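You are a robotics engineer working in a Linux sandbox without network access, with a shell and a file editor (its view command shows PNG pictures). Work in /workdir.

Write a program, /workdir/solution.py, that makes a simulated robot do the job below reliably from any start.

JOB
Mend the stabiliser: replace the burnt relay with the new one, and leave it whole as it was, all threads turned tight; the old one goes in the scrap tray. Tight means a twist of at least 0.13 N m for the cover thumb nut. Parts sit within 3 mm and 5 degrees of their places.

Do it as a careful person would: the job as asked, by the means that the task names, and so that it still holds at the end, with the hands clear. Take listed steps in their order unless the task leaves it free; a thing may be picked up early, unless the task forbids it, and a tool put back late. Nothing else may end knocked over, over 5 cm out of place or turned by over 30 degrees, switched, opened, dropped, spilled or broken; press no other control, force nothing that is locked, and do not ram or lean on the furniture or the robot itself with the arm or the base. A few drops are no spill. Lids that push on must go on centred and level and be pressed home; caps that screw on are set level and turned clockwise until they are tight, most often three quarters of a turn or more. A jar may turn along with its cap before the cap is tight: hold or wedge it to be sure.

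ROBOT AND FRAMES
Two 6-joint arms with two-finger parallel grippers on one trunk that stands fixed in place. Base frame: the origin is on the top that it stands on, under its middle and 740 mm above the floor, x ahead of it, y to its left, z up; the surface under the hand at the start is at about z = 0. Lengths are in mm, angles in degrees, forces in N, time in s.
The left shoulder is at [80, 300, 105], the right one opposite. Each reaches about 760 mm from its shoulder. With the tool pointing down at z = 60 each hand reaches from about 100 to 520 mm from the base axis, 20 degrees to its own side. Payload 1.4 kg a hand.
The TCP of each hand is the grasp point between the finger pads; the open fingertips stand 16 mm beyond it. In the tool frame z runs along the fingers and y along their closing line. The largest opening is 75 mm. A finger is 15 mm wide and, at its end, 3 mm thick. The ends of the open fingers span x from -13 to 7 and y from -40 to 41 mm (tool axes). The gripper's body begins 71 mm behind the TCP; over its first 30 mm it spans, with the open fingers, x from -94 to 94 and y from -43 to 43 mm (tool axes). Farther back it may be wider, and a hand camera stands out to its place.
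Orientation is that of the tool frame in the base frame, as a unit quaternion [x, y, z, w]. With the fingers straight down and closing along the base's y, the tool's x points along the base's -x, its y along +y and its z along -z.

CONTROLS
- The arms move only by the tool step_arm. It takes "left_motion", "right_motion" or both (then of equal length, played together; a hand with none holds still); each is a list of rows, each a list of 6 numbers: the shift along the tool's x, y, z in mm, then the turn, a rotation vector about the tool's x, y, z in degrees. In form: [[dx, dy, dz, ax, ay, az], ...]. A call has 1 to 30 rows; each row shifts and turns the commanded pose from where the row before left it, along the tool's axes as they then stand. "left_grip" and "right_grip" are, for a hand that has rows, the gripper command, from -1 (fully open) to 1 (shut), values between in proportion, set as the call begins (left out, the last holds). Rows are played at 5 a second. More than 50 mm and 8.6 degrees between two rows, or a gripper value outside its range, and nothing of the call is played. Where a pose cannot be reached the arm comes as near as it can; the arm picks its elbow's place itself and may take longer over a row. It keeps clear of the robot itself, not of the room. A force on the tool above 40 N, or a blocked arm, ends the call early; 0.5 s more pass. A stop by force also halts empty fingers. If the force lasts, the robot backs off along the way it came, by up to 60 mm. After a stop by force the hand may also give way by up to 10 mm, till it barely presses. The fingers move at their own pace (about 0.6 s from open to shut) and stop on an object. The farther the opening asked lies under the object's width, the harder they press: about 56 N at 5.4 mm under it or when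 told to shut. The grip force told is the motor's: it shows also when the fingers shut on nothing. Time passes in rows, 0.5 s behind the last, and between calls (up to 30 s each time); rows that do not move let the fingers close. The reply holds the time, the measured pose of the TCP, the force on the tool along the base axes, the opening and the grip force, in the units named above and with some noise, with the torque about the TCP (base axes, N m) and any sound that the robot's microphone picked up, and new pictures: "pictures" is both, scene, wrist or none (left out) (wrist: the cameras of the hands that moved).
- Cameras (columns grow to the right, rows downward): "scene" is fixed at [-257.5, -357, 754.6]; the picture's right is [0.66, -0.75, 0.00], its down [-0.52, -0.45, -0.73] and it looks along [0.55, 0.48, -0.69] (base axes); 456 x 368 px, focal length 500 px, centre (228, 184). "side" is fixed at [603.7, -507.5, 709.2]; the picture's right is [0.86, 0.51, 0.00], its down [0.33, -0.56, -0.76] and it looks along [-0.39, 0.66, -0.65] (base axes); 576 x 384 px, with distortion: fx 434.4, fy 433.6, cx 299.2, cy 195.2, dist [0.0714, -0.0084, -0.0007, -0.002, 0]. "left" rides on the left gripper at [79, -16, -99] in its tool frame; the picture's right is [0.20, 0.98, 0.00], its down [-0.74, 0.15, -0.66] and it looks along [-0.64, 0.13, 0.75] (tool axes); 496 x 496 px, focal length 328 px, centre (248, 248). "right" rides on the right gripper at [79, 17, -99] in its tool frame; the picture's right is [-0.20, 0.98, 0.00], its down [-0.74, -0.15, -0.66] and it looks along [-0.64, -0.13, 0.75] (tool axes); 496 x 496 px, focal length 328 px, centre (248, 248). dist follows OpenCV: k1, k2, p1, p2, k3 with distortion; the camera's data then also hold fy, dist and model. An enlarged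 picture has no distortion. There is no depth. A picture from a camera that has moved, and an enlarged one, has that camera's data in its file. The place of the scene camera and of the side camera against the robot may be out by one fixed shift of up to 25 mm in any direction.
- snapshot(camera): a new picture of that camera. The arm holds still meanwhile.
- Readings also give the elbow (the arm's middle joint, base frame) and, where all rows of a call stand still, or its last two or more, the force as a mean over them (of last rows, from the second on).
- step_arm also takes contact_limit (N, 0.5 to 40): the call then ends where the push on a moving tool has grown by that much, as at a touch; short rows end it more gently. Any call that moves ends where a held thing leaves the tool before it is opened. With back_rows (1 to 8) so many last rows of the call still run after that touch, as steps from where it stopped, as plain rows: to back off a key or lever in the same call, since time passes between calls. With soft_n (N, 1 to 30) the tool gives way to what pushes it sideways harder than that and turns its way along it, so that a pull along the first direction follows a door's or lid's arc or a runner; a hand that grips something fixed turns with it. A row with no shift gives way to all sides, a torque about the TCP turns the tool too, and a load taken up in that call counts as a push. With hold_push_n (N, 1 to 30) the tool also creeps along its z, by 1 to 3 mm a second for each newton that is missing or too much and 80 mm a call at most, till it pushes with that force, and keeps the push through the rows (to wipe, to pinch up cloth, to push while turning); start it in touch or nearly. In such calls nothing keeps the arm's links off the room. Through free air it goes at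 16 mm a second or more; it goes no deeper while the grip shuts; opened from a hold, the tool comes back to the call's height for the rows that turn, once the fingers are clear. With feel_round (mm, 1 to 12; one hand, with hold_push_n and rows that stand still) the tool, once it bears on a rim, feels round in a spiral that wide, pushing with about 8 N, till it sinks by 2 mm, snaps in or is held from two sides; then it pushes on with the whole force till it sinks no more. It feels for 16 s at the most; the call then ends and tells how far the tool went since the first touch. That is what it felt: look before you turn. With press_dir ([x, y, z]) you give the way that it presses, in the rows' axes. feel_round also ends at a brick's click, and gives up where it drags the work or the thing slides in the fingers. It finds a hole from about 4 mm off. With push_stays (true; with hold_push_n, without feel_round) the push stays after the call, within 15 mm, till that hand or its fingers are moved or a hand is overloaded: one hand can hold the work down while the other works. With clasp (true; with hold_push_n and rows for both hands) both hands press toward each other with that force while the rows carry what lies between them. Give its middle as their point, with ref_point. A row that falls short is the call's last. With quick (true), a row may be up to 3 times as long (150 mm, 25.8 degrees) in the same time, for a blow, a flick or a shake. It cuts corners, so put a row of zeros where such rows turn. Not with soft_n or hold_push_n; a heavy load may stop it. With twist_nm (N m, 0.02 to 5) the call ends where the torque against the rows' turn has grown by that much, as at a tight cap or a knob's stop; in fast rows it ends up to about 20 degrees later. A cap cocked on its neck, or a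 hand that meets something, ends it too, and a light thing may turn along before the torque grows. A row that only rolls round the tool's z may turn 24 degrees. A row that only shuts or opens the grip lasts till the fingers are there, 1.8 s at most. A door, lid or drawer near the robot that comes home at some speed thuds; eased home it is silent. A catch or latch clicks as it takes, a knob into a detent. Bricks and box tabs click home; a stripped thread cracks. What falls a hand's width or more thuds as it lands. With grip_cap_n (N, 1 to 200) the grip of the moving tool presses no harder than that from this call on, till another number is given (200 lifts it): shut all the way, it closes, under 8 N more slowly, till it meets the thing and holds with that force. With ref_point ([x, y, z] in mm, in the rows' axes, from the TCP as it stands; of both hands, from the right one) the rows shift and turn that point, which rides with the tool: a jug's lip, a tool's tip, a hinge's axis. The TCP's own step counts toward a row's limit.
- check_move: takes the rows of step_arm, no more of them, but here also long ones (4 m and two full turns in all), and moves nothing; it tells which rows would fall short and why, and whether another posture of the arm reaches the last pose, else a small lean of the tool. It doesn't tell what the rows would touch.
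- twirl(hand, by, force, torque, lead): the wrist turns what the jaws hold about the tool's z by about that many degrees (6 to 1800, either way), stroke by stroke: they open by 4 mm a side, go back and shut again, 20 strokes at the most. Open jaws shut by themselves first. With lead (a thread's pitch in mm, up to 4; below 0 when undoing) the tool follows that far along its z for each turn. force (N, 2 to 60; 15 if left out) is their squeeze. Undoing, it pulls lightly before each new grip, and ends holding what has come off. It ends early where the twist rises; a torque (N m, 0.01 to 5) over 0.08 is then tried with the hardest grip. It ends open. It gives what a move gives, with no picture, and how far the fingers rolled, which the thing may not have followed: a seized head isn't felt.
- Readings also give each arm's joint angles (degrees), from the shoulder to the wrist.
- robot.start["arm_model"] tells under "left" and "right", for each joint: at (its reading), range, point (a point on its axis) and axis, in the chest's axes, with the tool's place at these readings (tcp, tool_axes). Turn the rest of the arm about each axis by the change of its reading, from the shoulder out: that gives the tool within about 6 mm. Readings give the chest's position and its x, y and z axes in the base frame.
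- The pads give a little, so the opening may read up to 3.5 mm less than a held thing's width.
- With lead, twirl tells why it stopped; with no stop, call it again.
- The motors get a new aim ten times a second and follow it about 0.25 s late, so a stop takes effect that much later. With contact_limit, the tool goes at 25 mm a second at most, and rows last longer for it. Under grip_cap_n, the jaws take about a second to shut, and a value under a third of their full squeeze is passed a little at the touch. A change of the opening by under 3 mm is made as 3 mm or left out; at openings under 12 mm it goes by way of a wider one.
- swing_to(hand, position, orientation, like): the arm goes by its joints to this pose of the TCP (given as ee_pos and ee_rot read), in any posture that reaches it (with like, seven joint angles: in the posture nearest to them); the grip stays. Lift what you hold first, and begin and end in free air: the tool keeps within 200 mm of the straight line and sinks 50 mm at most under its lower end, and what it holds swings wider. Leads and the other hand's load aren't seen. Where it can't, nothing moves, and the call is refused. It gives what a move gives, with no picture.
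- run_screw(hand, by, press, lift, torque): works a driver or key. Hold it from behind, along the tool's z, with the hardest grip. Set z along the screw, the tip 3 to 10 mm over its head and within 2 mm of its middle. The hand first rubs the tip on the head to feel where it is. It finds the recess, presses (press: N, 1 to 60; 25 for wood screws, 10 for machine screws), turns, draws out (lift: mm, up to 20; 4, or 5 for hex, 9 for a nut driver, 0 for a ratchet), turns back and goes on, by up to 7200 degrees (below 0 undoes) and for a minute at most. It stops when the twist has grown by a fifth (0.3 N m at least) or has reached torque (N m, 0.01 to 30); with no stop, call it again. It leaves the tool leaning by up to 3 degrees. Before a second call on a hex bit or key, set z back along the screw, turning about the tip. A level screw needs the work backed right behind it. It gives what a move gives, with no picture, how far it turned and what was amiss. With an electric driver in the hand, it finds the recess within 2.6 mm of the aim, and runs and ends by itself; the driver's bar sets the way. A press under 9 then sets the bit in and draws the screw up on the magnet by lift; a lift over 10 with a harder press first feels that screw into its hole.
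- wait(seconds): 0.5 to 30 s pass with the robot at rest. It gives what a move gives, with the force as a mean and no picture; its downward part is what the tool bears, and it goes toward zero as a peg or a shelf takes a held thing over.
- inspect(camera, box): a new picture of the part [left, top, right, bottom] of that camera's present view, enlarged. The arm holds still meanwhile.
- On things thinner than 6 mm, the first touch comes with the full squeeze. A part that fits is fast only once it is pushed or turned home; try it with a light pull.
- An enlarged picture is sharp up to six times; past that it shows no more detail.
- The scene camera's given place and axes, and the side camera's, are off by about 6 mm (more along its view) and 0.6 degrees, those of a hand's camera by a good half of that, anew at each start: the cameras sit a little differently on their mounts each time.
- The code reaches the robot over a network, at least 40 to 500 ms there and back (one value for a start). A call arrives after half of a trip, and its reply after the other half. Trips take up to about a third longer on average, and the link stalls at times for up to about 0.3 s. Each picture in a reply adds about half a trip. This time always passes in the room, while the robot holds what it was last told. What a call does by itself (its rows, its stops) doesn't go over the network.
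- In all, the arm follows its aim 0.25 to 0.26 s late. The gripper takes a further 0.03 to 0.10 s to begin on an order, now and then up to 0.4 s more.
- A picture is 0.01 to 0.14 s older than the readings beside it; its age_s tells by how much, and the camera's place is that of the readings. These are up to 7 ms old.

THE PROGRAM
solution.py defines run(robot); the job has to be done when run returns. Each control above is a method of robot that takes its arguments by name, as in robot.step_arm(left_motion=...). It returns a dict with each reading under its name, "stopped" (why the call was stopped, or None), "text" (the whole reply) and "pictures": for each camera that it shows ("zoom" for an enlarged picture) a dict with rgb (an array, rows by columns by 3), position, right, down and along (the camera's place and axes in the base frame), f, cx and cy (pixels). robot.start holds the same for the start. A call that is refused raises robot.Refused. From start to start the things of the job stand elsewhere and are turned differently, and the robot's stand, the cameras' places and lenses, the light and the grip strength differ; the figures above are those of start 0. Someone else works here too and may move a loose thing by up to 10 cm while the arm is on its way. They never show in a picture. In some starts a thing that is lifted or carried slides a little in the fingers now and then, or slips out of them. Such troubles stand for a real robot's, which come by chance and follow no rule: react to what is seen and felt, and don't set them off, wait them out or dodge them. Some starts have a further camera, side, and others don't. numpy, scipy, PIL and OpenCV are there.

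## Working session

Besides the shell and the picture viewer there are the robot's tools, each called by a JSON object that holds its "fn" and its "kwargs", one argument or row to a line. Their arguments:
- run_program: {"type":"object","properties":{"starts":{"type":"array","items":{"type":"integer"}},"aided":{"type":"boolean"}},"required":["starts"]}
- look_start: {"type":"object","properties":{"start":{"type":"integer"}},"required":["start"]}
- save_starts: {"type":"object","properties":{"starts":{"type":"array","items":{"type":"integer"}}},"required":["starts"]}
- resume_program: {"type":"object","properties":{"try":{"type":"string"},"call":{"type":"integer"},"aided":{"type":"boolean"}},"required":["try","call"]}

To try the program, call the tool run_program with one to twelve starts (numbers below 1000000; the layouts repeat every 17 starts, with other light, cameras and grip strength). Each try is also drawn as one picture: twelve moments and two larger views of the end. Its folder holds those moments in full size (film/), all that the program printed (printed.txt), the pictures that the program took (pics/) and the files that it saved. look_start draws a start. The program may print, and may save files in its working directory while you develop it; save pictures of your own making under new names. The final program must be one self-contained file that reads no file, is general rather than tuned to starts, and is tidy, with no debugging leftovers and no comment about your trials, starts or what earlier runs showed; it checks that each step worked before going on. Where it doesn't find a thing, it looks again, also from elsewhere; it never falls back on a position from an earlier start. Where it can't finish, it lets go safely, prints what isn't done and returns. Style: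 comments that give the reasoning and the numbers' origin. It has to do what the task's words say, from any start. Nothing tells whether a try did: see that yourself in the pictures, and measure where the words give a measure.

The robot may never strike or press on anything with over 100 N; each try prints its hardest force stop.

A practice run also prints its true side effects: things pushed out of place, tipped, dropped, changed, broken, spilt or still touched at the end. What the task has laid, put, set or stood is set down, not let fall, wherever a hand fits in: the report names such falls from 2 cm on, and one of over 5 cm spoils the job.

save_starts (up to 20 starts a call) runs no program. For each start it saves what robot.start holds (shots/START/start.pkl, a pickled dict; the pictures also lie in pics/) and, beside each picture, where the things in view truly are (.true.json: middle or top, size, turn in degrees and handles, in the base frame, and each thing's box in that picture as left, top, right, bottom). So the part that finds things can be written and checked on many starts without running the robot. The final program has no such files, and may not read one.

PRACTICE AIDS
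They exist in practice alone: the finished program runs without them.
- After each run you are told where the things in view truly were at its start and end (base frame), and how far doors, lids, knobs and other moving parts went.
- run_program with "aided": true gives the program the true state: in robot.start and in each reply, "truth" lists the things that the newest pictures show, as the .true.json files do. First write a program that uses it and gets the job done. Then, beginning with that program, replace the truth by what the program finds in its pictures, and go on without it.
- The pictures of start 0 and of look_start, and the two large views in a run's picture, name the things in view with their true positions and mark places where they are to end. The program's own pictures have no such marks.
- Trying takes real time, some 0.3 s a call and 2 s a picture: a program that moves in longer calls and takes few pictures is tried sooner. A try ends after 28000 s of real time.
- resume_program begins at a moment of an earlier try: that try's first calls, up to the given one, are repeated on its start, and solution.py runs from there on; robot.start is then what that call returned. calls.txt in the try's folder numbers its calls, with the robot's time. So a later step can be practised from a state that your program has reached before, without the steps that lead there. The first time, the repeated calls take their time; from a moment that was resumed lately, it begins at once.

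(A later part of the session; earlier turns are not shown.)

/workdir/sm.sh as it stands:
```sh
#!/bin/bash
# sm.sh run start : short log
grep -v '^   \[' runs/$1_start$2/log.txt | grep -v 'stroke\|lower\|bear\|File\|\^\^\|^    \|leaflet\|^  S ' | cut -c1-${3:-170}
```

{"fn": "run_program", "kwargs": {
  "starts": [68,69,70,71,72,73,74,75,76,77,78,79],
  "aided": true
}}

```text
start 68: the program ran to its end; ended at 1296 s after 832 calls; force stops 0; side effects: none; picture: runs/041_start68/film.png
truly, at the start (base frame, mm): stabiliser cover middle [253.0, 10.0, 99.0], turned -90.0 degrees; new relay middle [359.0, 175.0, 18.0], turned 20.0 degrees; cover thumb nut middle [289.0, -62.0, 129.0], turned -90.0 degrees; cover thumb nut middle [217.0, 82.0, 129.0], turned -90.0 degrees; scrap top [238.0, -220.0, 4.0], turned -90.0 degrees; scrap tray middle [238.0, -220.0, 13.0], turned -90.0 degrees; relay holder middle [223.0, 210.0, 10.0], turned -90.0 degrees; leaflet middle [547.0, 65.0, 133.0], turned -99.0 degrees; voltage stabiliser middle [253.0, 10.0, 67.0], turned -90.0 degrees
truly, at the end (base frame, mm): stabiliser cover middle [252.0, 10.0, 99.0], turned -90.0 degrees; new relay middle [241.0, -36.0, 81.0], turned -90.0 degrees; cover thumb nut middle [289.0, -62.0, 128.0], turned -118.0 degrees; cover thumb nut middle [217.0, 82.0, 128.0], turned 67.0 degrees; burnt relay middle [248.0, -227.0, 22.0], turned -39.0 degrees; scrap top [246.0, -254.0, 4.0], turned -91.0 degrees; scrap tray middle [246.0, -254.0, 13.0], turned -91.0 degrees; relay holder middle [225.0, 211.0, 10.0], turned -90.0 degrees; voltage stabiliser middle [253.0, 10.0, 67.0], turned -90.0 degrees; leaflet middle [547.0, 65.0, 133.0], turned -99.0 degrees
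439.3 DROP cover f/put_aside/leave/set_down/carry_over/go [224.4 -44.4 342.2]
440.8 Trouble: the cover slipped out of the fingers. @er_off/put_aside/leave/w/set_down/carry_over/go/follow/trace/play/play
1295.6 == END call 832 t 1295.6 real 1614

start 69: the program ran to its end; ended at 1441 s after 923 calls; force stops 1, the hardest at 40 N; side effects: none; picture: runs/041_start69/film.png
truly, at the start (base frame, mm): stabiliser cover middle [203.0, 60.0, 99.0], turned -90.0 degrees; new relay middle [7.0, 127.0, 18.0], turned -131.0 degrees; cover thumb nut middle [239.0, -12.0, 129.0], turned -90.0 degrees; cover thumb nut middle [167.0, 132.0, 129.0], turned -90.0 degrees; scrap top [188.0, -170.0, 4.0], turned -90.0 degrees; scrap tray middle [188.0, -170.0, 13.0], turned -90.0 degrees; relay holder middle [173.0, 260.0, 10.0], turned -90.0 degrees; leaflet middle [470.0, -48.0, 133.0], turned -104.0 degrees; voltage stabiliser middle [203.0, 60.0, 67.0], turned -90.0 degrees
truly, at the end (base frame, mm): stabiliser cover middle [203.0, 60.0, 99.0], turned -90.0 degrees; new relay middle [190.0, 14.0, 81.0], turned -90.0 degrees; cover thumb nut middle [239.0, -12.0, 128.0], turned 128.0 degrees; cover thumb nut middle [167.0, 132.0, 129.0], turned -166.0 degrees; burnt relay middle [200.0, -172.0, 22.0], turned 76.0 degrees; scrap top [188.0, -170.0, 4.0], turned -90.0 degrees; relay holder middle [170.0, 260.0, 10.0], turned -90.0 degrees; scrap tray middle [188.0, -170.0, 13.0], turned -90.0 degrees; voltage stabiliser middle [203.0, 60.0, 67.0], turned -90.0 degrees; leaflet middle [499.0, -57.0, 133.0], turned -110.0 degrees
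463.0 DROP cover take_cover_off/fetch/lift/move [208.1  51.2 174.6]
464.7 Trouble: the cover slipped out of the fingers. @take_cover_off/fetch/lift/move/follow/trace/play/play
894.6 DROP cover put_cover_on/insert/carry_over/go [326.  130.7 241.4]
896.1 Trouble: the cover slipped out of the fingers. @put_cover_on/insert/carry_over/go/follow/trace/play/play
1063.3 Trouble: the first nut doesn't show in its place. @<lambda>/screw_on/fetch/pick/confirm
1240.4 Trouble: the second nut doesn't show in its place. @<lambda>/screw_on/fetch/pick/confirm
1441.2 == END call 923 t 1441.2 real 1800

start 70: the program ran to its end; ended at 817 s after 533 calls; force stops 0; side effects: none; picture: runs/041_start70/film.png
truly, at the start (base frame, mm): stabiliser cover middle [253.0, -90.0, 99.0], turned -90.0 degrees; new relay middle [22.0, -100.0, 18.0], turned -1.0 degrees; cover thumb nut middle [289.0, -162.0, 129.0], turned -90.0 degrees; cover thumb nut middle [217.0, -18.0, 129.0], turned -90.0 degrees; scrap top [238.0, -320.0, 4.0], turned -90.0 degrees; scrap tray middle [238.0, -320.0, 13.0], turned -90.0 degrees; voltage stabiliser middle [253.0, -90.0, 67.0], turned -90.0 degrees; leaflet middle [493.0, -136.0, 133.0], turned -109.0 degrees; relay holder middle [223.0, 110.0, 10.0], turned -90.0 degrees
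truly, at the end (base frame, mm): stabiliser cover middle [500.0, 351.0, 53.0], turned -20.0 degrees; new relay middle [22.0, -100.0, 18.0], turned -1.0 degrees; cover thumb nut middle [398.0, -499.0, 7.0], turned -144.0 degrees; cover thumb nut middle [350.0, 101.0, 7.0], turned 1.0 degrees; burnt relay middle [239.0, -253.0, 36.0], turned -179.0 degrees; scrap top [237.0, -327.0, 4.0], turned -89.0 degrees; scrap tray middle [237.0, -327.0, 13.0], turned -89.0 degrees; relay holder middle [223.0, 110.0, 10.0], turned -90.0 degrees; voltage stabiliser middle [255.0, -91.0, 67.0], turned -89.0 degrees; leaflet middle [493.0, -136.0, 133.0], turned -109.0 degrees
406.9 DROP cover take_cover_off/fetch/lift/move [256.1 -99.8 208.2]
408.4 Trouble: the cover slipped out of the fingers. @take_cover_off/fetch/lift/move/follow/trace/play/play
652.6 Trouble: the burnt relay doesn't come out. @pull
699.4 Trouble: the burnt relay doesn't show in its place. @pull/pick/confirm
737.4 Trouble: the burnt relay isn't between the jaws, which read 0 mm. @pull/pick
773.6 Trouble: the burnt relay doesn't show in its place. @pull/pick/confirm
808.6 Trouble: the burnt relay doesn't show in its place. @pull/pick/confirm
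808.6 NOT DONE pull the burnt relay

start 71: the program ran to its end; ended at 1453 s after 823 calls; force stops 0; side effects: none; picture: runs/041_start71/film.png
truly, at the start (base frame, mm): stabiliser cover middle [253.0, 10.0, 99.0], turned -90.0 degrees; new relay middle [355.0, 173.0, 18.0], turned 133.0 degrees; cover thumb nut middle [289.0, -62.0, 129.0], turned -90.0 degrees; cover thumb nut middle [217.0, 82.0, 129.0], turned -90.0 degrees; scrap top [238.0, -220.0, 4.0], turned -90.0 degrees; scrap tray middle [238.0, -220.0, 13.0], turned -90.0 degrees; relay holder middle [223.0, 210.0, 10.0], turned -90.0 degrees; leaflet middle [571.0, 52.0, 133.0], turned -110.0 degrees; voltage stabiliser middle [253.0, 10.0, 67.0], turned -90.0 degrees
truly, at the end (base frame, mm): stabiliser cover middle [252.0, 10.0, 99.0], turned -90.0 degrees; new relay middle [241.0, -36.0, 81.0], turned -90.0 degrees; cover thumb nut middle [289.0, -62.0, 128.0], turned 88.0 degrees; cover thumb nut middle [217.0, 82.0, 128.0], turned 66.0 degrees; burnt relay middle [237.0, -207.0, 22.0], turned -90.0 degrees; relay holder middle [222.0, 213.0, 10.0], turned -90.0 degrees; scrap tray middle [238.0, -220.0, 13.0], turned -90.0 degrees; voltage stabiliser middle [253.0, 10.0, 67.0], turned -90.0 degrees
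928.8 DROP cover put_cover_on/insert/move [266.9  24.5 211.5]
930.7 Trouble: the cover slipped out of the fingers. @put_cover_on/insert/move/follow/trace/play/play
1452.8 == END call 823 t 1452.8 real 1779

start 72: the program ran to its end; ended at 1327 s after 843 calls; force stops 0; side effects: none; picture: runs/041_start72/film.png
truly, at the start (base frame, mm): stabiliser cover middle [253.0, 10.0, 99.0], turned -90.0 degrees; new relay middle [314.0, 220.0, 18.0], turned 80.0 degrees; cover thumb nut middle [289.0, -62.0, 129.0], turned -90.0 degrees; cover thumb nut middle [217.0, 82.0, 129.0], turned -90.0 degrees; scrap top [238.0, -220.0, 4.0], turned -90.0 degrees; relay holder middle [223.0, 210.0, 10.0], turned -90.0 degrees; scrap tray middle [238.0, -220.0, 13.0], turned -90.0 degrees; leaflet middle [500.0, 74.0, 133.0], turned -75.0 degrees; voltage stabiliser middle [253.0, 10.0, 67.0], turned -90.0 degrees
truly, at the end (base frame, mm): stabiliser cover middle [253.0, 11.0, 99.0], turned -90.0 degrees; new relay middle [241.0, -36.0, 81.0], turned -90.0 degrees; cover thumb nut middle [289.0, -62.0, 128.0], turned 88.0 degrees; cover thumb nut middle [217.0, 82.0, 128.0], turned 70.0 degrees; burnt relay middle [237.0, -218.0, 22.0], turned -90.0 degrees; scrap top [238.0, -220.0, 4.0], turned -90.0 degrees; scrap tray middle [238.0, -220.0, 13.0], turned -90.0 degrees; relay holder middle [224.0, 212.0, 10.0], turned -90.0 degrees; voltage stabiliser middle [253.0, 10.0, 67.0], turned -90.0 degrees; leaflet middle [500.0, 74.0, 133.0], turned -75.0 degrees
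612.1 DROP new relay etch/leave/stand_up/insert/carry_over/go [222.9 215.2  99.7]
613.8 Trouble: the new relay slipped out of the fingers. @plug/fetch/leave/stand_up/insert/carry_over/go/follow/trace/play/play
757.9 Trouble: something is in the way of the right arm. @plug/fetch/leave/stand_up/insert/w/lower
911.0 DROP cover put_cover_on/insert/carry_over/go [ 492.5 -371.4  177.4]
912.5 Trouble: the cover slipped out of the fingers. @put_cover_on/insert/carry_over/go/follow/trace/play/play
1327.0 == END call 843 t 1327.0 real 1663

start 73: the program ran to its end; ended at 1165 s after 791 calls; force stops 1, the hardest at 40 N; side effects: none; picture: runs/041_start73/film.png
truly, at the start (base frame, mm): stabiliser cover middle [253.0, 10.0, 99.0], turned -90.0 degrees; new relay middle [327.0, 178.0, 18.0], turned 161.0 degrees; cover thumb nut middle [289.0, -62.0, 129.0], turned -90.0 degrees; cover thumb nut middle [217.0, 82.0, 129.0], turned -90.0 degrees; scrap top [238.0, -220.0, 4.0], turned -90.0 degrees; scrap tray middle [238.0, -220.0, 13.0], turned -90.0 degrees; relay holder middle [223.0, 210.0, 10.0], turned -90.0 degrees; leaflet middle [558.0, 61.0, 133.0], turned -77.0 degrees; voltage stabiliser middle [253.0, 10.0, 67.0], turned -90.0 degrees
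truly, at the end (base frame, mm): stabiliser cover middle [254.0, 11.0, 99.0], turned -90.0 degrees; new relay middle [241.0, -36.0, 81.0], turned -90.0 degrees; cover thumb nut middle [289.0, -62.0, 128.0], turned -90.0 degrees; cover thumb nut middle [217.0, 82.0, 128.0], turned 167.0 degrees; burnt relay middle [240.0, -225.0, 22.0], turned 180.0 degrees; scrap top [238.0, -220.0, 4.0], turned -90.0 degrees; scrap tray middle [238.0, -220.0, 13.0], turned -90.0 degrees; relay holder middle [213.0, 191.0, 10.0], turned -90.0 degrees; voltage stabiliser middle [253.0, 10.0, 67.0], turned -90.0 degrees
609.2 DROP new relay plug/fetch/leave/stand_up/insert/move [223.1 211.   75.2]
623.8 Trouble: the holder doesn't show in its place. @plug/fetch/leave/stand_up/insert/confirm
1164.8 == END call 791 t 1164.8 real 1429

start 74: the program ran to its end; ended at 1199 s after 780 calls; force stops 0; side effects: none; picture: runs/041_start74/film.png
truly, at the start (base frame, mm): stabiliser cover middle [253.0, -90.0, 99.0], turned -90.0 degrees; new relay middle [44.0, 100.0, 18.0], turned -78.0 degrees; cover thumb nut middle [289.0, -162.0, 129.0], turned -90.0 degrees; cover thumb nut middle [217.0, -18.0, 129.0], turned -90.0 degrees; scrap top [238.0, -320.0, 4.0], turned -90.0 degrees; scrap tray middle [238.0, -320.0, 13.0], turned -90.0 degrees; voltage stabiliser middle [253.0, -90.0, 67.0], turned -90.0 degrees; relay holder middle [223.0, 110.0, 10.0], turned -90.0 degrees; leaflet middle [533.0, 7.0, 133.0], turned -85.0 degrees
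truly, at the end (base frame, mm): stabiliser cover middle [254.0, -89.0, 99.0], turned -90.0 degrees; new relay middle [241.0, -136.0, 81.0], turned -90.0 degrees; cover thumb nut middle [289.0, -162.0, 128.0], turned -106.0 degrees; cover thumb nut middle [217.0, -18.0, 129.0], turned -63.0 degrees; burnt relay middle [246.0, -306.0, 22.0], turned 60.0 degrees; scrap top [239.0, -319.0, 4.0], turned -90.0 degrees; scrap tray middle [239.0, -319.0, 13.0], turned -90.0 degrees; relay holder middle [224.0, 112.0, 10.0], turned -90.0 degrees; voltage stabiliser middle [253.0, -90.0, 67.0], turned -90.0 degrees
426.5 DROP cover take_cover_off/fetch/lift/move [255.5 -96.6 148. ]
428.0 Trouble: the cover slipped out of the fingers. @take_cover_off/fetch/lift/move/follow/trace/play/play
1198.9 == END call 780 t 1198.9 real 1485

start 75: the program ran to its end; ended at 829 s after 574 calls; force stops 4, the hardest at 43 N; side effects: none; picture: runs/041_start75/film.png
truly, at the start (base frame, mm): stabiliser cover middle [253.0, -90.0, 99.0], turned -90.0 degrees; new relay middle [229.0, 220.0, 18.0], turned 128.0 degrees; cover thumb nut middle [289.0, -162.0, 129.0], turned -90.0 degrees; cover thumb nut middle [217.0, -18.0, 129.0], turned -90.0 degrees; scrap top [238.0, -320.0, 4.0], turned -90.0 degrees; leaflet middle [522.0, -188.0, 133.0], turned -74.0 degrees; scrap tray middle [238.0, -320.0, 13.0], turned -90.0 degrees; voltage stabiliser middle [253.0, -90.0, 67.0], turned -90.0 degrees; relay holder middle [223.0, 110.0, 10.0], turned -90.0 degrees
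truly, at the end (base frame, mm): stabiliser cover middle [500.0, 299.0, 53.0], turned 0.0 degrees; new relay middle [198.0, 497.0, 18.0], turned -170.0 degrees; cover thumb nut middle [399.0, -500.0, 7.0], turned -99.0 degrees; cover thumb nut middle [-19.0, 54.0, 10.0], turned -151.0 degrees; burnt relay middle [249.0, -302.0, 22.0], turned -127.0 degrees; scrap top [238.0, -320.0, 4.0], turned -90.0 degrees; scrap tray middle [238.0, -320.0, 13.0], turned -90.0 degrees; relay holder middle [207.0, 130.0, 10.0], turned -109.0 degrees; voltage stabiliser middle [253.0, -90.0, 67.0], turned -90.0 degrees; leaflet middle [525.0, -193.0, 133.0], turned -74.0 degrees
237.4 Trouble: the first nut slipped out of the fingers. @>/undo/put_aside/leave/w/set_down/carry_over/go/follow/trace/play/play
445.1 DROP cover f/put_aside/leave/set_down/carry_over/go [421.  173.7 339.9]
446.5 Trouble: the cover slipped out of the fingers. @er_off/put_aside/leave/w/set_down/carry_over/go/follow/trace/play/play
656.7 DROP new relay plug/fetch/lift/move [225.4 227.7  44.9]
674.8 Trouble: something is in the way of the new relay. @plug/fetch/leave/w/set_down
698.2 Trouble: something is in the way of the new relay. @recover/empty_hands/put_aside/leave/w/set_down
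720.8 Trouble: something is in the way of the new relay. @recover/empty_hands/put_aside/leave/w/set_down
745.3 Trouble: something is in the way of the new relay. @recover/empty_hands/put_aside/leave/w/set_down
769.1 Trouble: something is in the way of the new relay. @recover/empty_hands/put_aside/leave/w/set_down
769.1 NOT DONE plug the new relay in
793.8 Trouble: something is in the way of the new relay. @<lambda>/empty_hands/put_aside/leave/w/set_down
818.1 Trouble: something is in the way of the new relay. @recover/empty_hands/put_aside/leave/w/set_down

start 76: the program ran to its end; ended at 1265 s after 847 calls; force stops 0; side effects: none; picture: runs/041_start76/film.png
truly, at the start (base frame, mm): stabiliser cover middle [203.0, 10.0, 99.0], turned -90.0 degrees; new relay middle [329.0, -51.0, 18.0], turned -89.0 degrees; cover thumb nut middle [239.0, -62.0, 129.0], turned -90.0 degrees; cover thumb nut middle [167.0, 82.0, 129.0], turned -90.0 degrees; scrap top [188.0, -220.0, 4.0], turned -90.0 degrees; scrap tray middle [188.0, -220.0, 13.0], turned -90.0 degrees; relay holder middle [173.0, 210.0, 10.0], turned -90.0 degrees; leaflet middle [531.0, 65.0, 133.0], turned -94.0 degrees; voltage stabiliser middle [203.0, 10.0, 67.0], turned -90.0 degrees
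truly, at the end (base frame, mm): stabiliser cover middle [202.0, 10.0, 99.0], turned -90.0 degrees; new relay middle [191.0, -36.0, 81.0], turned -90.0 degrees; cover thumb nut middle [239.0, -62.0, 128.0], turned 55.0 degrees; cover thumb nut middle [167.0, 82.0, 128.0], turned -66.0 degrees; burnt relay middle [198.0, -230.0, 22.0], turned 44.0 degrees; scrap top [189.0, -221.0, 4.0], turned -90.0 degrees; scrap tray middle [189.0, -221.0, 13.0], turned -90.0 degrees; relay holder middle [173.0, 212.0, 10.0], turned -89.0 degrees; voltage stabiliser middle [203.0, 10.0, 67.0], turned -90.0 degrees; leaflet middle [570.0, 92.0, 133.0], turned -83.0 degrees
426.8 DROP cover f/put_aside/leave/set_down/carry_over/go [ 476.6 -285.5  259.2]
428.2 Trouble: the cover slipped out of the fingers. @er_off/put_aside/leave/w/set_down/carry_over/go/follow/trace/play/play
642.0 DROP new relay etch/leave/stand_up/insert/carry_over/go [312.1 -53.   91.9]
643.6 Trouble: the new relay slipped out of the fingers. @plug/fetch/leave/stand_up/insert/carry_over/go/follow/trace/play/play
852.4 DROP cover put_cover_on/insert/carry_over/go [ 477.9 -479.   269.3]
853.9 Trouble: the cover slipped out of the fingers. @put_cover_on/insert/carry_over/go/follow/trace/play/play
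1264.7 == END call 847 t 1264.7 real 1610

start 77: the program ran to its end; ended at 1551 s after 818 calls; force stops 0; side effects: none; picture: runs/041_start77/film.png
truly, at the start (base frame, mm): stabiliser cover middle [253.0, 10.0, 99.0], turned -90.0 degrees; new relay middle [303.0, 280.0, 18.0], turned 1.0 degrees; cover thumb nut middle [289.0, -62.0, 129.0], turned -90.0 degrees; cover thumb nut middle [217.0, 82.0, 129.0], turned -90.0 degrees; scrap top [238.0, -220.0, 4.0], turned -90.0 degrees; scrap tray middle [238.0, -220.0, 13.0], turned -90.0 degrees; relay holder middle [223.0, 210.0, 10.0], turned -90.0 degrees; voltage stabiliser middle [253.0, 10.0, 67.0], turned -90.0 degrees; leaflet middle [601.0, -28.0, 133.0], turned -97.0 degrees
truly, at the end (base frame, mm): stabiliser cover middle [252.0, 10.0, 99.0], turned -90.0 degrees; new relay middle [242.0, -36.0, 81.0], turned -90.0 degrees; cover thumb nut middle [289.0, -62.0, 128.0], turned 78.0 degrees; cover thumb nut middle [217.0, 82.0, 128.0], turned 79.0 degrees; burnt relay middle [242.0, -233.0, 22.0], turned -150.0 degrees; scrap top [238.0, -220.0, 4.0], turned -90.0 degrees; scrap tray middle [238.0, -220.0, 13.0], turned -90.0 degrees; relay holder middle [224.0, 211.0, 10.0], turned -90.0 degrees; voltage stabiliser middle [253.0, 10.0, 67.0], turned -90.0 degrees
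747.6 Trouble: the new relay slipped out of the fingers. @plug/fetch/leave/w/set_down/move/follow/trace/play/play
950.5 Trouble: the cover doesn't show in its place. @put_cover_on/fetch/pick/confirm
1028.8 DROP cover put_cover_on/fetch/lift/move [ 447.6 -448.7   60.1]
1030.7 Trouble: the cover slipped out of the fingers. @put_cover_on/fetch/lift/move/follow/trace/play/play
1551.0 == END call 818 t 1551.0 real 1889

start 78: the program ran to its end; ended at 1252 s after 736 calls; force stops 0; side effects: none; picture: runs/041_start78/film.png
truly, at the start (base frame, mm): stabiliser cover middle [203.0, 60.0, 99.0], turned -90.0 degrees; new relay middle [263.0, 338.0, 18.0], turned 153.0 degrees; cover thumb nut middle [239.0, -12.0, 129.0], turned -90.0 degrees; cover thumb nut middle [167.0, 132.0, 129.0], turned -90.0 degrees; scrap top [188.0, -170.0, 4.0], turned -90.0 degrees; relay holder middle [173.0, 260.0, 10.0], turned -90.0 degrees; leaflet middle [515.0, 53.0, 133.0], turned -93.0 degrees; scrap tray middle [188.0, -170.0, 13.0], turned -90.0 degrees; voltage stabiliser middle [203.0, 60.0, 67.0], turned -90.0 degrees
truly, at the end (base frame, mm): stabiliser cover middle [204.0, 61.0, 99.0], turned -90.0 degrees; new relay middle [191.0, 14.0, 81.0], turned -91.0 degrees; cover thumb nut middle [239.0, -12.0, 129.0], turned 110.0 degrees; cover thumb nut middle [167.0, 132.0, 129.0], turned -139.0 degrees; burnt relay middle [197.0, -170.0, 22.0], turned 78.0 degrees; scrap top [189.0, -170.0, 4.0], turned -90.0 degrees; relay holder middle [176.0, 262.0, 10.0], turned -90.0 degrees; scrap tray middle [189.0, -170.0, 13.0], turned -90.0 degrees; voltage stabiliser middle [203.0, 60.0, 67.0], turned -90.0 degrees; leaflet middle [515.0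, 53.0, 133.0], turned -93.0 degrees
1252.2 == END call 736 t 1252.2 real 1517

start 79: the program ran to its end; ended at 1360 s after 770 calls; force stops 0; side effects: none; picture: runs/041_start79/film.png
truly, at the start (base frame, mm): stabiliser cover middle [253.0, -90.0, 99.0], turned -90.0 degrees; new relay middle [109.0, 83.0, 18.0], turned 164.0 degrees; cover thumb nut middle [289.0, -162.0, 129.0], turned -90.0 degrees; cover thumb nut middle [217.0, -18.0, 129.0], turned -90.0 degrees; scrap top [238.0, -320.0, 4.0], turned -90.0 degrees; scrap tray middle [238.0, -320.0, 13.0], turned -90.0 degrees; voltage stabiliser middle [253.0, -90.0, 67.0], turned -90.0 degrees; relay holder middle [223.0, 110.0, 10.0], turned -90.0 degrees; leaflet middle [580.0, -45.0, 133.0], turned -87.0 degrees
truly, at the end (base frame, mm): stabiliser cover middle [253.0, -90.0, 99.0], turned -90.0 degrees; new relay middle [241.0, -136.0, 81.0], turned -90.0 degrees; cover thumb nut middle [289.0, -162.0, 128.0], turned -108.0 degrees; cover thumb nut middle [217.0, -18.0, 128.0], turned 94.0 degrees; burnt relay middle [241.0, -313.0, 22.0], turned -124.0 degrees; scrap top [238.0, -320.0, 4.0], turned -90.0 degrees; scrap tray middle [238.0, -320.0, 13.0], turned -90.0 degrees; relay holder middle [225.0, 110.0, 10.0], turned -90.0 degrees; voltage stabiliser middle [253.0, -90.0, 67.0], turned -90.0 degrees
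484.0 DROP cover take_cover_off/fetch/lift/move [257.5 -97.  149.8]
485.6 Trouble: the cover slipped out of the fingers. @take_cover_off/fetch/lift/move/follow/trace/play/play
788.1 DROP new relay etch/leave/stand_up/insert/carry_over/go [221.4 177.6 184.1]
789.9 Trouble: the new relay slipped out of the fingers. @plug/fetch/leave/stand_up/insert/carry_over/go/follow/trace/play/play
1359.9 == END call 770 t 1359.9 real 1652
```

```bash
cd /workdir && sed -n '/== 6/,$p' runs/041_start70/log.txt | cut -c1-190 | grep -v "identify" | head -70
```

```text
== 6 pull the burnt relay call 317 t 501.4 real 660
  pull right b0 [-0. -0. 34.] [-51.5 -50.9  54. ] 57.0 16
   [533] pull/pick/confirm burnt relay 0.87 97 [-0.9  1.2 -0.9  0.6  0.2  0.7]
   lower pull/pick (1.5, 6) [0.1 0.  0. ] [ 0.  -0.9  1.5] [-0.1  1.   1.7]
   [534] pull/pick/confirm burnt relay 0.94 71 [ 0.6 -1.4 -0.5 -0.1 -0.2 -1.1]
   lower pull (-15, 3, 5) [0.5 0.7 0.1] [-0.2 -1.2 -6.6] [0.7 2.7 2.7]
   bear pull/_lean l [ 189.4 -138.5   55.8] [0.9 2.2 3.9] [-0.7  0.2 -0.4] 0.0 [0.7]
   bear pull/_lean l [ 189.5 -138.5   55.8] [0.9 2.7 2.4] [-0.3  0.  -0.1] 0.0 [1.2]
   bear pull/_lean l [ 189.4 -138.5   55.8] [ 0.4 -0.2  3.4] [ 0.8 -0.1 -0.2] 0.0 [1.4]
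   bear pull/_lean l [ 189.4 -138.5   55.8] [-0.3 -0.2  3.6] [ 0.9  0.2 -0.7] 0.0 [1.3]
   bear pull/_lean r [ 242.1 -137.8  101. ] [-0.9 -0.1 -5.3] [ 0.2 -0.9  0.4] 34.2 [4.7]
   bear pull/_lean l [ 189.3 -138.6   55.8] [ 0.7 -0.5  3.5] [ 1.   0.  -0.6] 0.0 [-5.8]
   bear pull/_lean l [ 189.3 -138.6   55.8] [ 0.1 -0.8  4.2] [ 0.7  0.4 -0.4] 0.0 [-5.1]
   bear pull/_lean l [ 189.3 -138.6   55.8] [-0.6  1.2  4. ] [ 0.5  0.  -0.7] 0.0 [-6.4]
   bear pull/_lean l [ 189.3 -138.6   55.8] [ 0.5 -0.2  3.3] [ 0.7 -0.1 -0.5] 0.0 [-6.3]
   bear pull/_lean r [ 242.  -138.3  101.6] [ -0.5   0.2 -10.4] [-0.1 -0.4  0.2] 34.2 [3.4]
   bear pull/_lean l [ 189.3 -138.5   55.8] [0.7 1.  5.3] [ 0.7  0.2 -0.7] 0.0 [-11.9]
   bear pull/_lean l [ 189.3 -138.5   55.8] [-0.3 -0.2  3.7] [ 0.6  0.3 -0.8] 0.0 [-11.7]
   bear pull/_lean l [ 189.3 -138.5   55.8] [0.6 0.8 4.5] [ 0.6  0.3 -0.5] 0.0 [-10.2]
   bear pull/_lean l [ 189.3 -138.5   55.8] [-0.5  0.7  3.9] [ 0.4  0.4 -0.9] 0.0 [-12.]
   bear pull/_lean r [ 242.2 -138.3  101.9] [  1.    0.2 -12.9] [ 0.2 -0.6  0.1] 34.2 [2.5]
   bear pull/_lean l [ 189.4 -138.5   55.8] [-0.1  0.3  3.8] [ 0.3  0.3 -0.6] 0.0 [-12.6]
   bear pull/_lean l [ 189.4 -138.5   55.8] [-0.1  0.3  4.8] [ 0.9  0.1 -0.6] 0.0 [-12.]
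   bear pull/_lean l [ 189.4 -138.5   55.8] [ 0.3 -0.2  4. ] [ 0.5  0.  -0.5] 0.0 [-13.]
   bear pull/_lean l [ 189.4 -138.5   55.8] [ 0.4 -0.3  3.6] [ 0.4 -0.1 -0.5] 0.0 [-12.7]
   bear pull/_lean r [ 241.9 -137.9  102.1] [  0.4  -0.5 -16.2] [ 0.5 -0.8 -0.1] 34.2 [3.2]
   bear pull/_lean l [ 189.4 -138.5   55.8] [-0.5  0.   3.1] [ 0.8  0.1 -0.4] 0.0 [-15.3]
   bear pull/_lean l [ 189.4 -138.5   55.8] [ 0.4 -0.7  3.4] [ 0.8  0.4 -0.1] 0.0 [-15.4]
   bear pull/_lean l [ 189.4 -138.5   55.8] [0.3 0.4 2. ] [ 0.6  0.2 -0.4] 0.0 [-15.7]
   bear pull/_lean l [ 189.4 -138.5   55.8] [0.2 0.6 3.1] [0.5 0.1 0. ] 0.0 [-14.5]
   bear pull/_lean r [ 242.4 -138.6  102.3] [  0.6   1.2 -17.4] [ 0.3 -0.9  0.1] 34.2 [3.3]
   bear pull/_lean l [ 189.4 -138.4   55.8] [-0.6  1.4  3.8] [ 0.7  0.4 -0.6] 0.0 [-17.]
   bear pull/_lean l [ 189.4 -138.4   55.8] [ 0.2 -0.3  4.3] [0.5 0.  0. ] 0.0 [-16.1]
   bear pull/_lean l [ 189.4 -138.4   55.8] [-0.8 -0.3  4. ] [ 0.8 -0.1 -0.5] 0.0 [-17.1]
   bear pull/_lean l [ 189.4 -138.4   55.8] [0.4 0.2 4. ] [ 0.7  0.2 -0.2] 0.0 [-17.]
   bear pull/_lean r [ 242.3 -137.9  102.7] [  0.    0.7 -20.3] [ 0.8 -0.1  0.2] 34.2 [4.8]
   bear pull/_lean l [ 189.4 -138.4   55.8] [ 0.8 -0.2  4.3] [ 0.5 -0.1 -0.5] 0.0 [-18.7]
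   bear pull/_lean l [ 189.4 -138.4   55.8] [-0.5 -0.7  3.7] [ 0.5  0.2 -0.3] 0.0 [-19.4]
   bear pull/_lean l [ 189.4 -138.4   55.8] [0.  0.7 3.5] [ 0.7  0.  -0.5] 0.0 [-19.5]
   bear pull/_lean l [ 189.4 -138.4   55.8] [-0.4 -0.5  3.9] [ 0.5  0.1 -0.6] 0.0 [-19.9]
   bear pull/_lean r [ 242.6 -137.3  102.9] [  0.6   0.2 -21.7] [0.8 0.3 0. ] 34.2 [3.9]
   bear pull/_lean l [ 189.5 -138.4   55.8] [-0.2 -1.4  4.4] [ 0.6  0.4 -0.6] 0.0 [-20.3]
   bear pull/_lean l [ 189.5 -138.4   55.8] [0.6 0.3 3.3] [ 0.7  0.  -0.4] 0.0 [-20.]
   bear pull/_lean l [ 189.5 -138.4   55.8] [-0.8 -0.1  4.2] [ 0.7 -0.1 -0.5] 0.0 [-20.8]
   bear pull/_lean l [ 189.5 -138.4   55.8] [ 0.1 -0.1  3.7] [ 0.9  0.3 -0.1] 0.0 [-20.7]
   bear pull/_lean r [ 243.9 -137.2  104.2] [  1.2   0.4 -21.7] [ 0.3  0.2 -0.1] 34.2 [4.2]
   bear pull/_lean l [ 190.  -138.1   56.6] [0.7 0.1 4.6] [0.6 0.1 0. ] 0.0 [-21.9]
   bear pull/_lean l [ 190.  -138.1   56.6] [ 0.5 -0.1  4. ] [ 0.2  0.3 -0.3] 0.0 [-20.3]
   bear pull/_lean l [ 190.  -138.1   56.7] [0.3 0.  3.8] [ 0.3  0.1 -0.4] 0.0 [-21.6]
   bear pull/_lean l [ 190.  -138.1   56.7] [0.1 0.4 4.5] [ 0.4 -0.2  0. ] 0.0 [-21.9]
   bear pull/_lean r [ 244.1 -137.3  104.6] [ -0.8  -0.9 -23. ] [ 0.9 -0.4  0. ] 34.2 [4.2]
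   bear pull/_lean l [ 190.2 -138.    56.9] [ 0.6 -0.8  4.5] [ 0.5  0.1 -0.2] 0.0 [-23.8]
   bear pull/_lean l [ 190.2 -138.    56.9] [-1.1  0.5  5. ] [ 0.1  0.1 -0.3] 0.0 [-23.7]
   bear pull/_lean l [ 190.2 -138.    57. ] [-0.3  0.3  5.1] [ 0.1 -0.1 -0.2] 0.0 [-23.3]
   bear pull/_lean l [ 190.1 -138.    57. ] [-0.1  1.5  4.9] [ 0.3 -0.2 -0.4] 0.0 [-23.5]
   bear pull/_lean r [ 243.9 -136.9  106.6] [ -0.9   0.  -24.6] [ 0.7 -0.3  0. ] 34.2 [4.3]
   bear pull/_lean l [ 191.  -137.6   58.6] [-1.  -0.1  4.4] [-0.1 -0.4  0.1] 0.0 [-24.6]
   bear pull/_lean l [ 191.1 -137.6   58.7] [0.5 1.1 4.9] [ 0.1 -0.1  0.2] 0.0 [-24.9]
   bear pull/_lean l [ 191.1 -137.6   58.7] [ 0.  -0.5  4.5] [ 0.1 -0.1 -0.4] 0.0 [-24.6]
   bear pull/_lean l [ 191.1 -137.6   58.8] [-0.7  0.1  5. ] [ 0.3 -0.3  0. ] 0.0 [-25.]
   bear pull/_lean r [ 244.5 -136.6  108.3] [ -0.4   0.2 -24.5] [-0.2 -0.4 -0.1] 34.2 [4.6]
   bear pull/_lean l [ 191.  -137.5   59.5] [0.  0.3 3.4] [-0.1 -0.1  0.2] 0.0 [-24.9]
   bear pull/_lean l [ 191.  -137.5   59.6] [-0.3  0.7  4.8] [ 0.   0.1 -0.1] 0.0 [-26.2]
   bear pull/_lean l [ 191.1 -137.5   59.6] [ 0.5 -0.1  5.3] [ 0.1 -0.4 -0.3] 0.0 [-26.2]
   bear pull/_lean l [ 191.1 -137.5   59.6] [-1.2  0.2  4.1] [-0.3 -0.3 -0.2] 0.0 [-24.8]
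   bear pull/_lean r [ 244.5 -136.7  109.1] [ -0.2   0.3 -27.4] [-1.  -0.2  0.7] 34.2 [4.6]
   bear pull/_lean l [ 191.3 -137.5   60.1] [-0.4 -0.8  4.3] [ 0.1 -0.5 -0.3] 0.0 [-27.1]
   bear pull/_lean l [ 191.3 -137.5   60.1] [0.  1.2 5.1] [-0.1 -0.5 -0.3] 0.0 [-26.4]
   bear pull/_lean l [ 191.7 -137.6   60.1] [0.6 0.4 4.7] [ 0.1 -0.4 -0.4] 0.0 [-27.1]
   bear pull/_lean l [ 191.7 -137.6   60.1] [-0.6 -0.4  5.2] [-0.1 -0.2 -0.2] 0.0 [-26.7]
```

```bash
cd /workdir && sed -n '/== 2/,/== 3/p;/== 8/,$p' runs/041_start75/log.txt | cut -c1-190 | grep -v "stroke" | head -70
```

```text
== 2 undo the first nut call 96 t 134.8 real 163
   [189] undo/confirm cover 0.86 97 [-0.7  2.1 -0.1  0.2 -0.1  0.2]
   [190] undo/confirm cover 0.88 93 [ 0.1  0.  -0.2  0.2 -0.1 -0. ]
   ! 237.4 stopped in row 7 (right hand): the held thing left the tool; the commanded pose is now the measured one thud undo/put_aside/leave/set_down/carry_over/go
Trouble: the first nut slipped out of the fingers. @>/undo/put_aside/leave/w/set_down/carry_over/go/follow/trace/play/play
   [325] identify scene first nut [-12.  52.   0.] 0.35 15 [-21.6  57.1   6.5] 0
   [460] identify side first nut [-20.  48.   0.] 0.0 0 [-17.5  35.6   6.5] 0
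   [595] identify right first nut [-32.  60.   0.] 0.66 28 [-21.8  55.4   5.8] 22
  found first nut 272.2 [-21.8  55.4   5.8] -10 truth 
   [730] identify left first nut [-21.8  55.4  -4.7] 0.43 40 [-18.2  50.4   1.7] 0
   [731] recover/study/confirm first nut 0.47 47 [ 3.6 -2.2  1.3 -0.1  0.3  0.8]
== 3 undo the second nut call 180 t 286.1 real 362
== 8 plug the new relay in call 396 t 628.2 real 886
   [1084] identify left new relay [223.8 227.4  -0. ] 0.88 113 [224.1 227.6  17.5] 90
   [1085] plug/examine/study/confirm new relay 0.89 113 [-0.  -0.2  0.1  0.  -0.  -0. ]
  move new relay left b90 [-0. -5. 29.] [305.2 285.6  17.5]
   [1086] plug/fetch/pick/confirm new relay 0.94 144 [ 0.1 -0.2 -0.3 -0.1  0.4 -0. ]
   lower plug/fetch/pick (1.5, 6) [0.1 0.2 0.2] [ 1.6 -0.8 -0.7] [ 0.7 -0.4  1.7]
   [1087] plug/fetch/pick/confirm new relay 0.96 122 [ 0.8 -0.4  0.5 -0.1 -0.4 -0. ]
DROP new relay plug/fetch/lift/move [225.4 227.7  44.9]
   [1088] h/leave/set_down/carry_over/check_hold/<genexpr> new relay 0.49 89 [ 0.3  0.2  0.4  0.1  0.1 -0. ]
   [1089] h/leave/set_down/carry_over/check_hold/<genexpr> new relay 0.58 81 [ 0.2  2.5 -3.6  1.7  0.  -0. ]
   ! 670.9 stopped in row 1 (left hand): the force on the tool passed its limit at 43 N (the readings are from after the stop); the  plug/fetch/leave/set_down/lower
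   lower plug/fetch/leave/set_down (-5, 4, 3) [-0.   0.6 -0. ] [ 2.9 -0.1 27.1] [-1.4 -1.8 13.2]
Trouble: something is in the way of the new relay. @plug/fetch/leave/w/set_down
   bear r/retreat/ease/_lean l [297.8 311.5  49.4] [ 0.5 -1.9  2.3] [ 0.5 -1.4 -0.3] 34.1 [-0.9]
   [1090] e/leave/set_down/carry_over/check_hold/<genexpr> new relay 0.54 89 [ 0.2 -0.2 -0.1 -0.2 -0.1  0.1]
   [1091] e/leave/set_down/carry_over/check_hold/<genexpr> new relay 0.57 77 [ 0.1  4.6 -1.3  5.8 -0.   0.2]
   ! 694.2 stopped in row 1 (left hand): the force on the tool passed its limit at 41 N (the readings are from after the stop); the  recover/empty_hands/put_aside/leave/set_down/lower
   lower hands/put_aside/leave/set_down (-5, 4, 3) [ 0.7 -0.6  0.2] [-2.  -2.4 27.4] [-3.7 -3.2 13.4]
Trouble: something is in the way of the new relay. @recover/empty_hands/put_aside/leave/w/set_down
   bear r/retreat/ease/_lean l [194.2 485.8  49.4] [-0.9 -0.9  3.2] [ 0.5 -0.5 -0.7] 34.1 [0.6]
   [1092] e/leave/set_down/carry_over/check_hold/<genexpr> new relay 0.5 89 [ 0.1 -0.1 -0.2 -0.   0.   0. ]
   [1093] e/leave/set_down/carry_over/check_hold/<genexpr> new relay 0.37 93 [ -0.   -6.4  -2.1 -16.1   0.1   0. ]
   ! 713.7 stopped in row 1 (left hand): the force on the tool passed its limit at 40 N (the readings are from after the stop); the  recover/empty_hands/put_aside/leave/set_down/lower
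   lower hands/put_aside/leave/set_down (-5, 4, 3) [ 0.3 -0.5  0. ] [-1.2 -0.9 24.3] [-2.4  3.3 27.1]
Trouble: something is in the way of the new relay. @recover/empty_hands/put_aside/leave/w/set_down
   bear r/retreat/ease/_lean l [245.6 287.9  47.7] [-2.4  1.  17.6] [ 0.4 -1.6  0.4] 34.1 [-0.2]
   bear r/retreat/ease/_lean l [245.6 287.8  48.2] [-1.1  0.4  6.9] [ 0.7 -0.5 -0.2] 34.1 [-0.7]
   bear r/retreat/ease/_lean l [247.3 286.5  48.8] [ 0.7 -0.5  0.8] [0.5 0.6 0. ] 34.1 [-0.1]
   [1094] e/leave/set_down/carry_over/check_hold/<genexpr> new relay 0.48 89 [-0.  -0.2  0.  -0.4  0.1 -0. ]
   [1095] e/leave/set_down/carry_over/check_hold/<genexpr> new relay 0.53 89 [ -0.   -8.6  -1.6 -12.9   0.    0.1]
   lower hands/put_aside/leave/set_down (-5, 4, 3) [-0.3  0.4  0. ] [ 0.7  0.4 23.5] [ 5.4  3.5 26.1]
Trouble: something is in the way of the new relay. @recover/empty_hands/put_aside/leave/w/set_down
   bear r/retreat/ease/_lean l [391.  499.1  47.1] [ 4.1  1.6 16.4] [-2.5 -1.3  0.6] 34.1 [-0.3]
   bear r/retreat/ease/_lean l [391.5 498.6  48.3] [5.  2.9 5.3] [-1.8  0.1 -0.1] 34.1 [-0.3]
   [1096] e/leave/set_down/carry_over/check_hold/<genexpr> new relay 0.49 88 [-0.1 -0.3 -0.2 -0.5 -0.   0. ]
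   [1097] e/leave/set_down/carry_over/check_hold/<genexpr> new relay 0.56 90 [-0.3  8.1 -3.8  1.4  0.   0.1]
   lower hands/put_aside/leave/set_down (-5, 4, 3) [ 0.1  0.4 -0. ] [ 1.4 -0.4 24. ] [ 3.6  3.5 23. ]
Trouble: something is in the way of the new relay. @recover/empty_hands/put_aside/leave/w/set_down
NOT DONE plug the new relay in
   bear p/retreat/ease/_lean l [403.7 489.3  47.7] [ 2.   0.5 11.5] [ 1.3 -0.1  0.1] 34.1 [-0.6]
   bear p/retreat/ease/_lean l [398.1 484.4  49.6] [0.7 0.7 0.6] [ 0.3 -0.6  0.4] 34.1 [-0.4]
   [1098] e/leave/set_down/carry_over/check_hold/<genexpr> new relay 0.46 89 [-0.1 -0.  -0.  -0.1  0.1 -0. ]
   [1099] e/leave/set_down/carry_over/check_hold/<genexpr> new relay 0.6 84 [-0.1  8.6 -2.7  6.6  0.   0.1]
   lower hands/put_aside/leave/set_down (-5, 4, 3) [0.  0.4 0.1] [ 0.5  0.4 20.3] [-0.1  4.4 23.9]
Trouble: something is in the way of the new relay. @<lambda>/empty_hands/put_aside/leave/w/set_down
   bear r/retreat/ease/_lean l [401.7 485.6  49.2] [ 2.8  2.8 12.7] [-0.6  1.4 -0.5] 34.1 [-0.1]
   bear r/retreat/ease/_lean l [401.6 483.8  50.4] [-2.  -0.7 -1.1] [ 0.6  0.  -0.5] 34.1 [0.9]
   [1100] e/leave/set_down/carry_over/check_hold/<genexpr> new relay 0.62 82 [ 0.  -0.4 -0.3 -0.2  0.   0. ]
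   [1101] e/leave/set_down/carry_over/check_hold/<genexpr> new relay 0.55 69 [ 0.1 -3.2 -1.8  0.3 -0.   0. ]
   ! 815.8 stopped in row 1 (left hand): the force on the tool passed its limit at 41 N (the readings are from after the stop); the  give_up/recover/empty_hands/put_aside/leave/set_down/lowe
   lower hands/put_aside/leave/set_down (-5, 4, 3) [-0.5  0.6  0. ] [ 1.9  1.7 20.9] [ 0.2 -2.8 10.4]
Trouble: something is in the way of the new relay. @recover/empty_hands/put_aside/leave/w/set_down
   lower give_up (0, 4, 400) [-0.  -0.   0.1] [ -0.3   0.2 399.5] [ 2.2 -2.2 17.7]
```

```bash
cd /workdir && grep "pull" runs/041_start70/steps.txt | sed 's/| .* joints allow[^/]*//' | sed -n '14,34p' | cut -c1-330; echo; for s in 77 69; do ./sm.sh 041 $s 190 | grep -A3 "doesn't show"; done; ./sm.sh 041 77 | grep "set down"; ./sm.sh 041 69 | grep "set down\|found\|DROP"
```

```text
333 538.2 pull/go l n6 p[102.4, -90.1, 270.6] f[-1.3, -0.7, 1.7] o0.0 q[104  20   0  63  75 144  -6] 
334 539.8 pull/go l n5 p[124.1, -140.1, 154.3] f[0.8, 2.1, 1.8] o0.0 q[100  28   0  79  50 144 -13] 
335 541.4 pull/go l n5 p[176.3, -144.2, 87.1] f[-0.7, -0.6, 0.3] o0.0 q[ 93  33   0  87  35 142 -15] 
336 542.4 pull/move l n2 p[174.6, -142.2, 66.0] f[-0.7, -0.2, 2.2] o0.0 q[ 93  35   0  89  32 142 -15] 
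337 543.1 pull/move l n1 p[175.6, -142.7, 65.0] f[-0.1, 3.2, 1.4] o0.0 q[ 93  35   0  90  32 142 -15] 
338 543.9 pull/lower l n1 p[174.9, -144.3, 63.0] f[-0.1, -0.1, 0.7] o0.0 q[ 93  35   0  90  31 142 -15] 
339 544.7 pull/lower l n1 p[174.2, -143.7, 59.9] f[-0.5, 2.3, 1.0] o0.0 q[ 93  35   0  90  30 142 -15] 
340 545.5 pull/lower l n1 p[174.5, -143.8, 56.0] f[-0.8, -0.2, 1.8] o0.0 q[ 93  35   0  90  30 142 -15] 
341 546.3 pull/lower l n1 p[174.7, -144.1, 55.8] f[-0.1, -1.7, 2.3] o0.0 q[ 93  35   0  91  29 143 -14] 
342 547.0 pull/lower l n1 p[176.0, -144.1, 55.7] f[-0.7, -0.7, 3.0] o0.0 q[ 93  35   0  91  28 143 -15] 
343 547.9 pull/lower l n1 p[174.7, -144.6, 55.4] f[0.7, 2.7, 2.7] o0.0 q[ 93  35   0  91  28 143 -15] 
344 548.8 pull/bear l n3 p[175.7, -144.5, 55.1] f[0.9, 2.2, 3.9] o0.0 q[ 93  35   0  91  28 143 -15] 
345 549.5 pull/bear l n3 p[175.8, -144.5, 55.1] f[0.9, 2.7, 2.4] o0.0 q[ 93  35   0  91  28 143 -15] 
346 550.3 pull/bear l n3 p[175.7, -144.5, 55.1] f[0.4, -0.2, 3.4] o0.0 q[ 93  35   0  91  28 143 -15] 
347 551.1 pull/bear l n3 p[175.7, -144.5, 55.1] f[-0.3, -0.2, 3.6] o0.0 q[ 93  35   0  91  28 143 -15] 
348 552.6 pull/bear r n3 p[236.3, -129.3, 102.5] f[-0.9, -0.1, -5.3] o34.2 q[ 50  -1   0 110  68  88 -38] 
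349 553.4 pull/bear l n3 p[175.7, -144.5, 55.1] f[0.7, -0.5, 3.5] o0.0 q[ 93  35   0  91  28 143 -15] 
350 554.2 pull/bear l n3 p[175.7, -144.5, 55.1] f[0.1, -0.8, 4.2] o0.0 q[ 93  35   0  91  28 143 -15] 
351 555.0 pull/bear l n3 p[175.7, -144.5, 55.1] f[-0.6, 1.2, 4.0] o0.0 q[ 93  35   0  91  28 143 -15] 
352 555.7 pull/bear l n3 p[175.7, -144.5, 55.1] f[0.5, -0.2, 3.3] o0.0 q[ 93  35   0  91  28 143 -15] 
353 556.9 pull/bear r n3 p[236.2, -129.8, 103.1] f[-0.5, 0.2, -10.4] o34.2 q[ 49  -1   0 110  68  89 -38] 

Trouble: the cover doesn't show in its place. @put_cover_on/fetch/pick/confirm
  found cover 962.0 [ 449.1 -447.4   38.2] -91 truth ([447.0, -445.0, 53.0], 179.0, 0)
  move cover right b45 [  0.   0. 146.] None
  move cover right b45 [  0.   0. 146.] None
Trouble: the first nut doesn't show in its place. @<lambda>/screw_on/fetch/pick/confirm
  found first nut 1069.8 [269.6 255.3   6.4] -5 truth 
  move first nut left b0 [ 0.  0. 19.] None
  tight True 0.06 0.27 19.4 19
--
Trouble: the second nut doesn't show in its place. @<lambda>/screw_on/fetch/pick/confirm
  found second nut 1249.1 [ 523.  -458.1    6.5] 2 truth 
  move second nut right b0 [ 0.  0. 19.] None
  tight True 0.07 0.29 19.2 18
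  set down [450. 300.   0.] 0
  set down [ 400. -150.    0.] 0
  set down [ 500.  -500.   -45.6] 0
  set down [ 250.4 -240.2   24.5] 30
  found cover 8.9 [203.9  49.5  83.8] 0 truth ([203.0, 60.0, 99.0], -90.0, 0)
  found holder 121.6 [173.3 259.7  10. ] 0 truth ([173.0, 260.0, 10.0], -90.0, 0)
  found tray 121.6 [ 187.5 -169.1    2. ] 0 truth ([188.0, -170.0, 13.0], -90.0, 0)
  found new relay 156.4 [ -0.1 121.2  17.5] -131 truth ([7.0, 127.0, 18.0], -131.0, 90)
  set down [300. 250.   0.] 0
  set down [ 450. -400.    0.] 0
DROP cover take_cover_off/fetch/lift/move [208.1  51.2 174.6]
  found cover 473.7 [203.   60.   84.2] 0 truth ([203.0, 60.0, 99.0], -90.0, 0)
  set down [500.  450.  -45.6] 0
  set down [ 210.3 -174.5   23.7] 45
  set down [403.  308.3  39.5] 120
DROP cover put_cover_on/insert/carry_over/go [326.  130.7 241.4]
  found cover 904.9 [335.9 198.7  43.3] 43 truth ([336.0, 197.0, 60.0], -47.0, 4)
  set down [500.  450.  -45.6] 0
  found first nut 1069.8 [269.6 255.3   6.4] -5 truth 
  found second nut 1249.1 [ 523.  -458.1    6.5] 2 truth 
```

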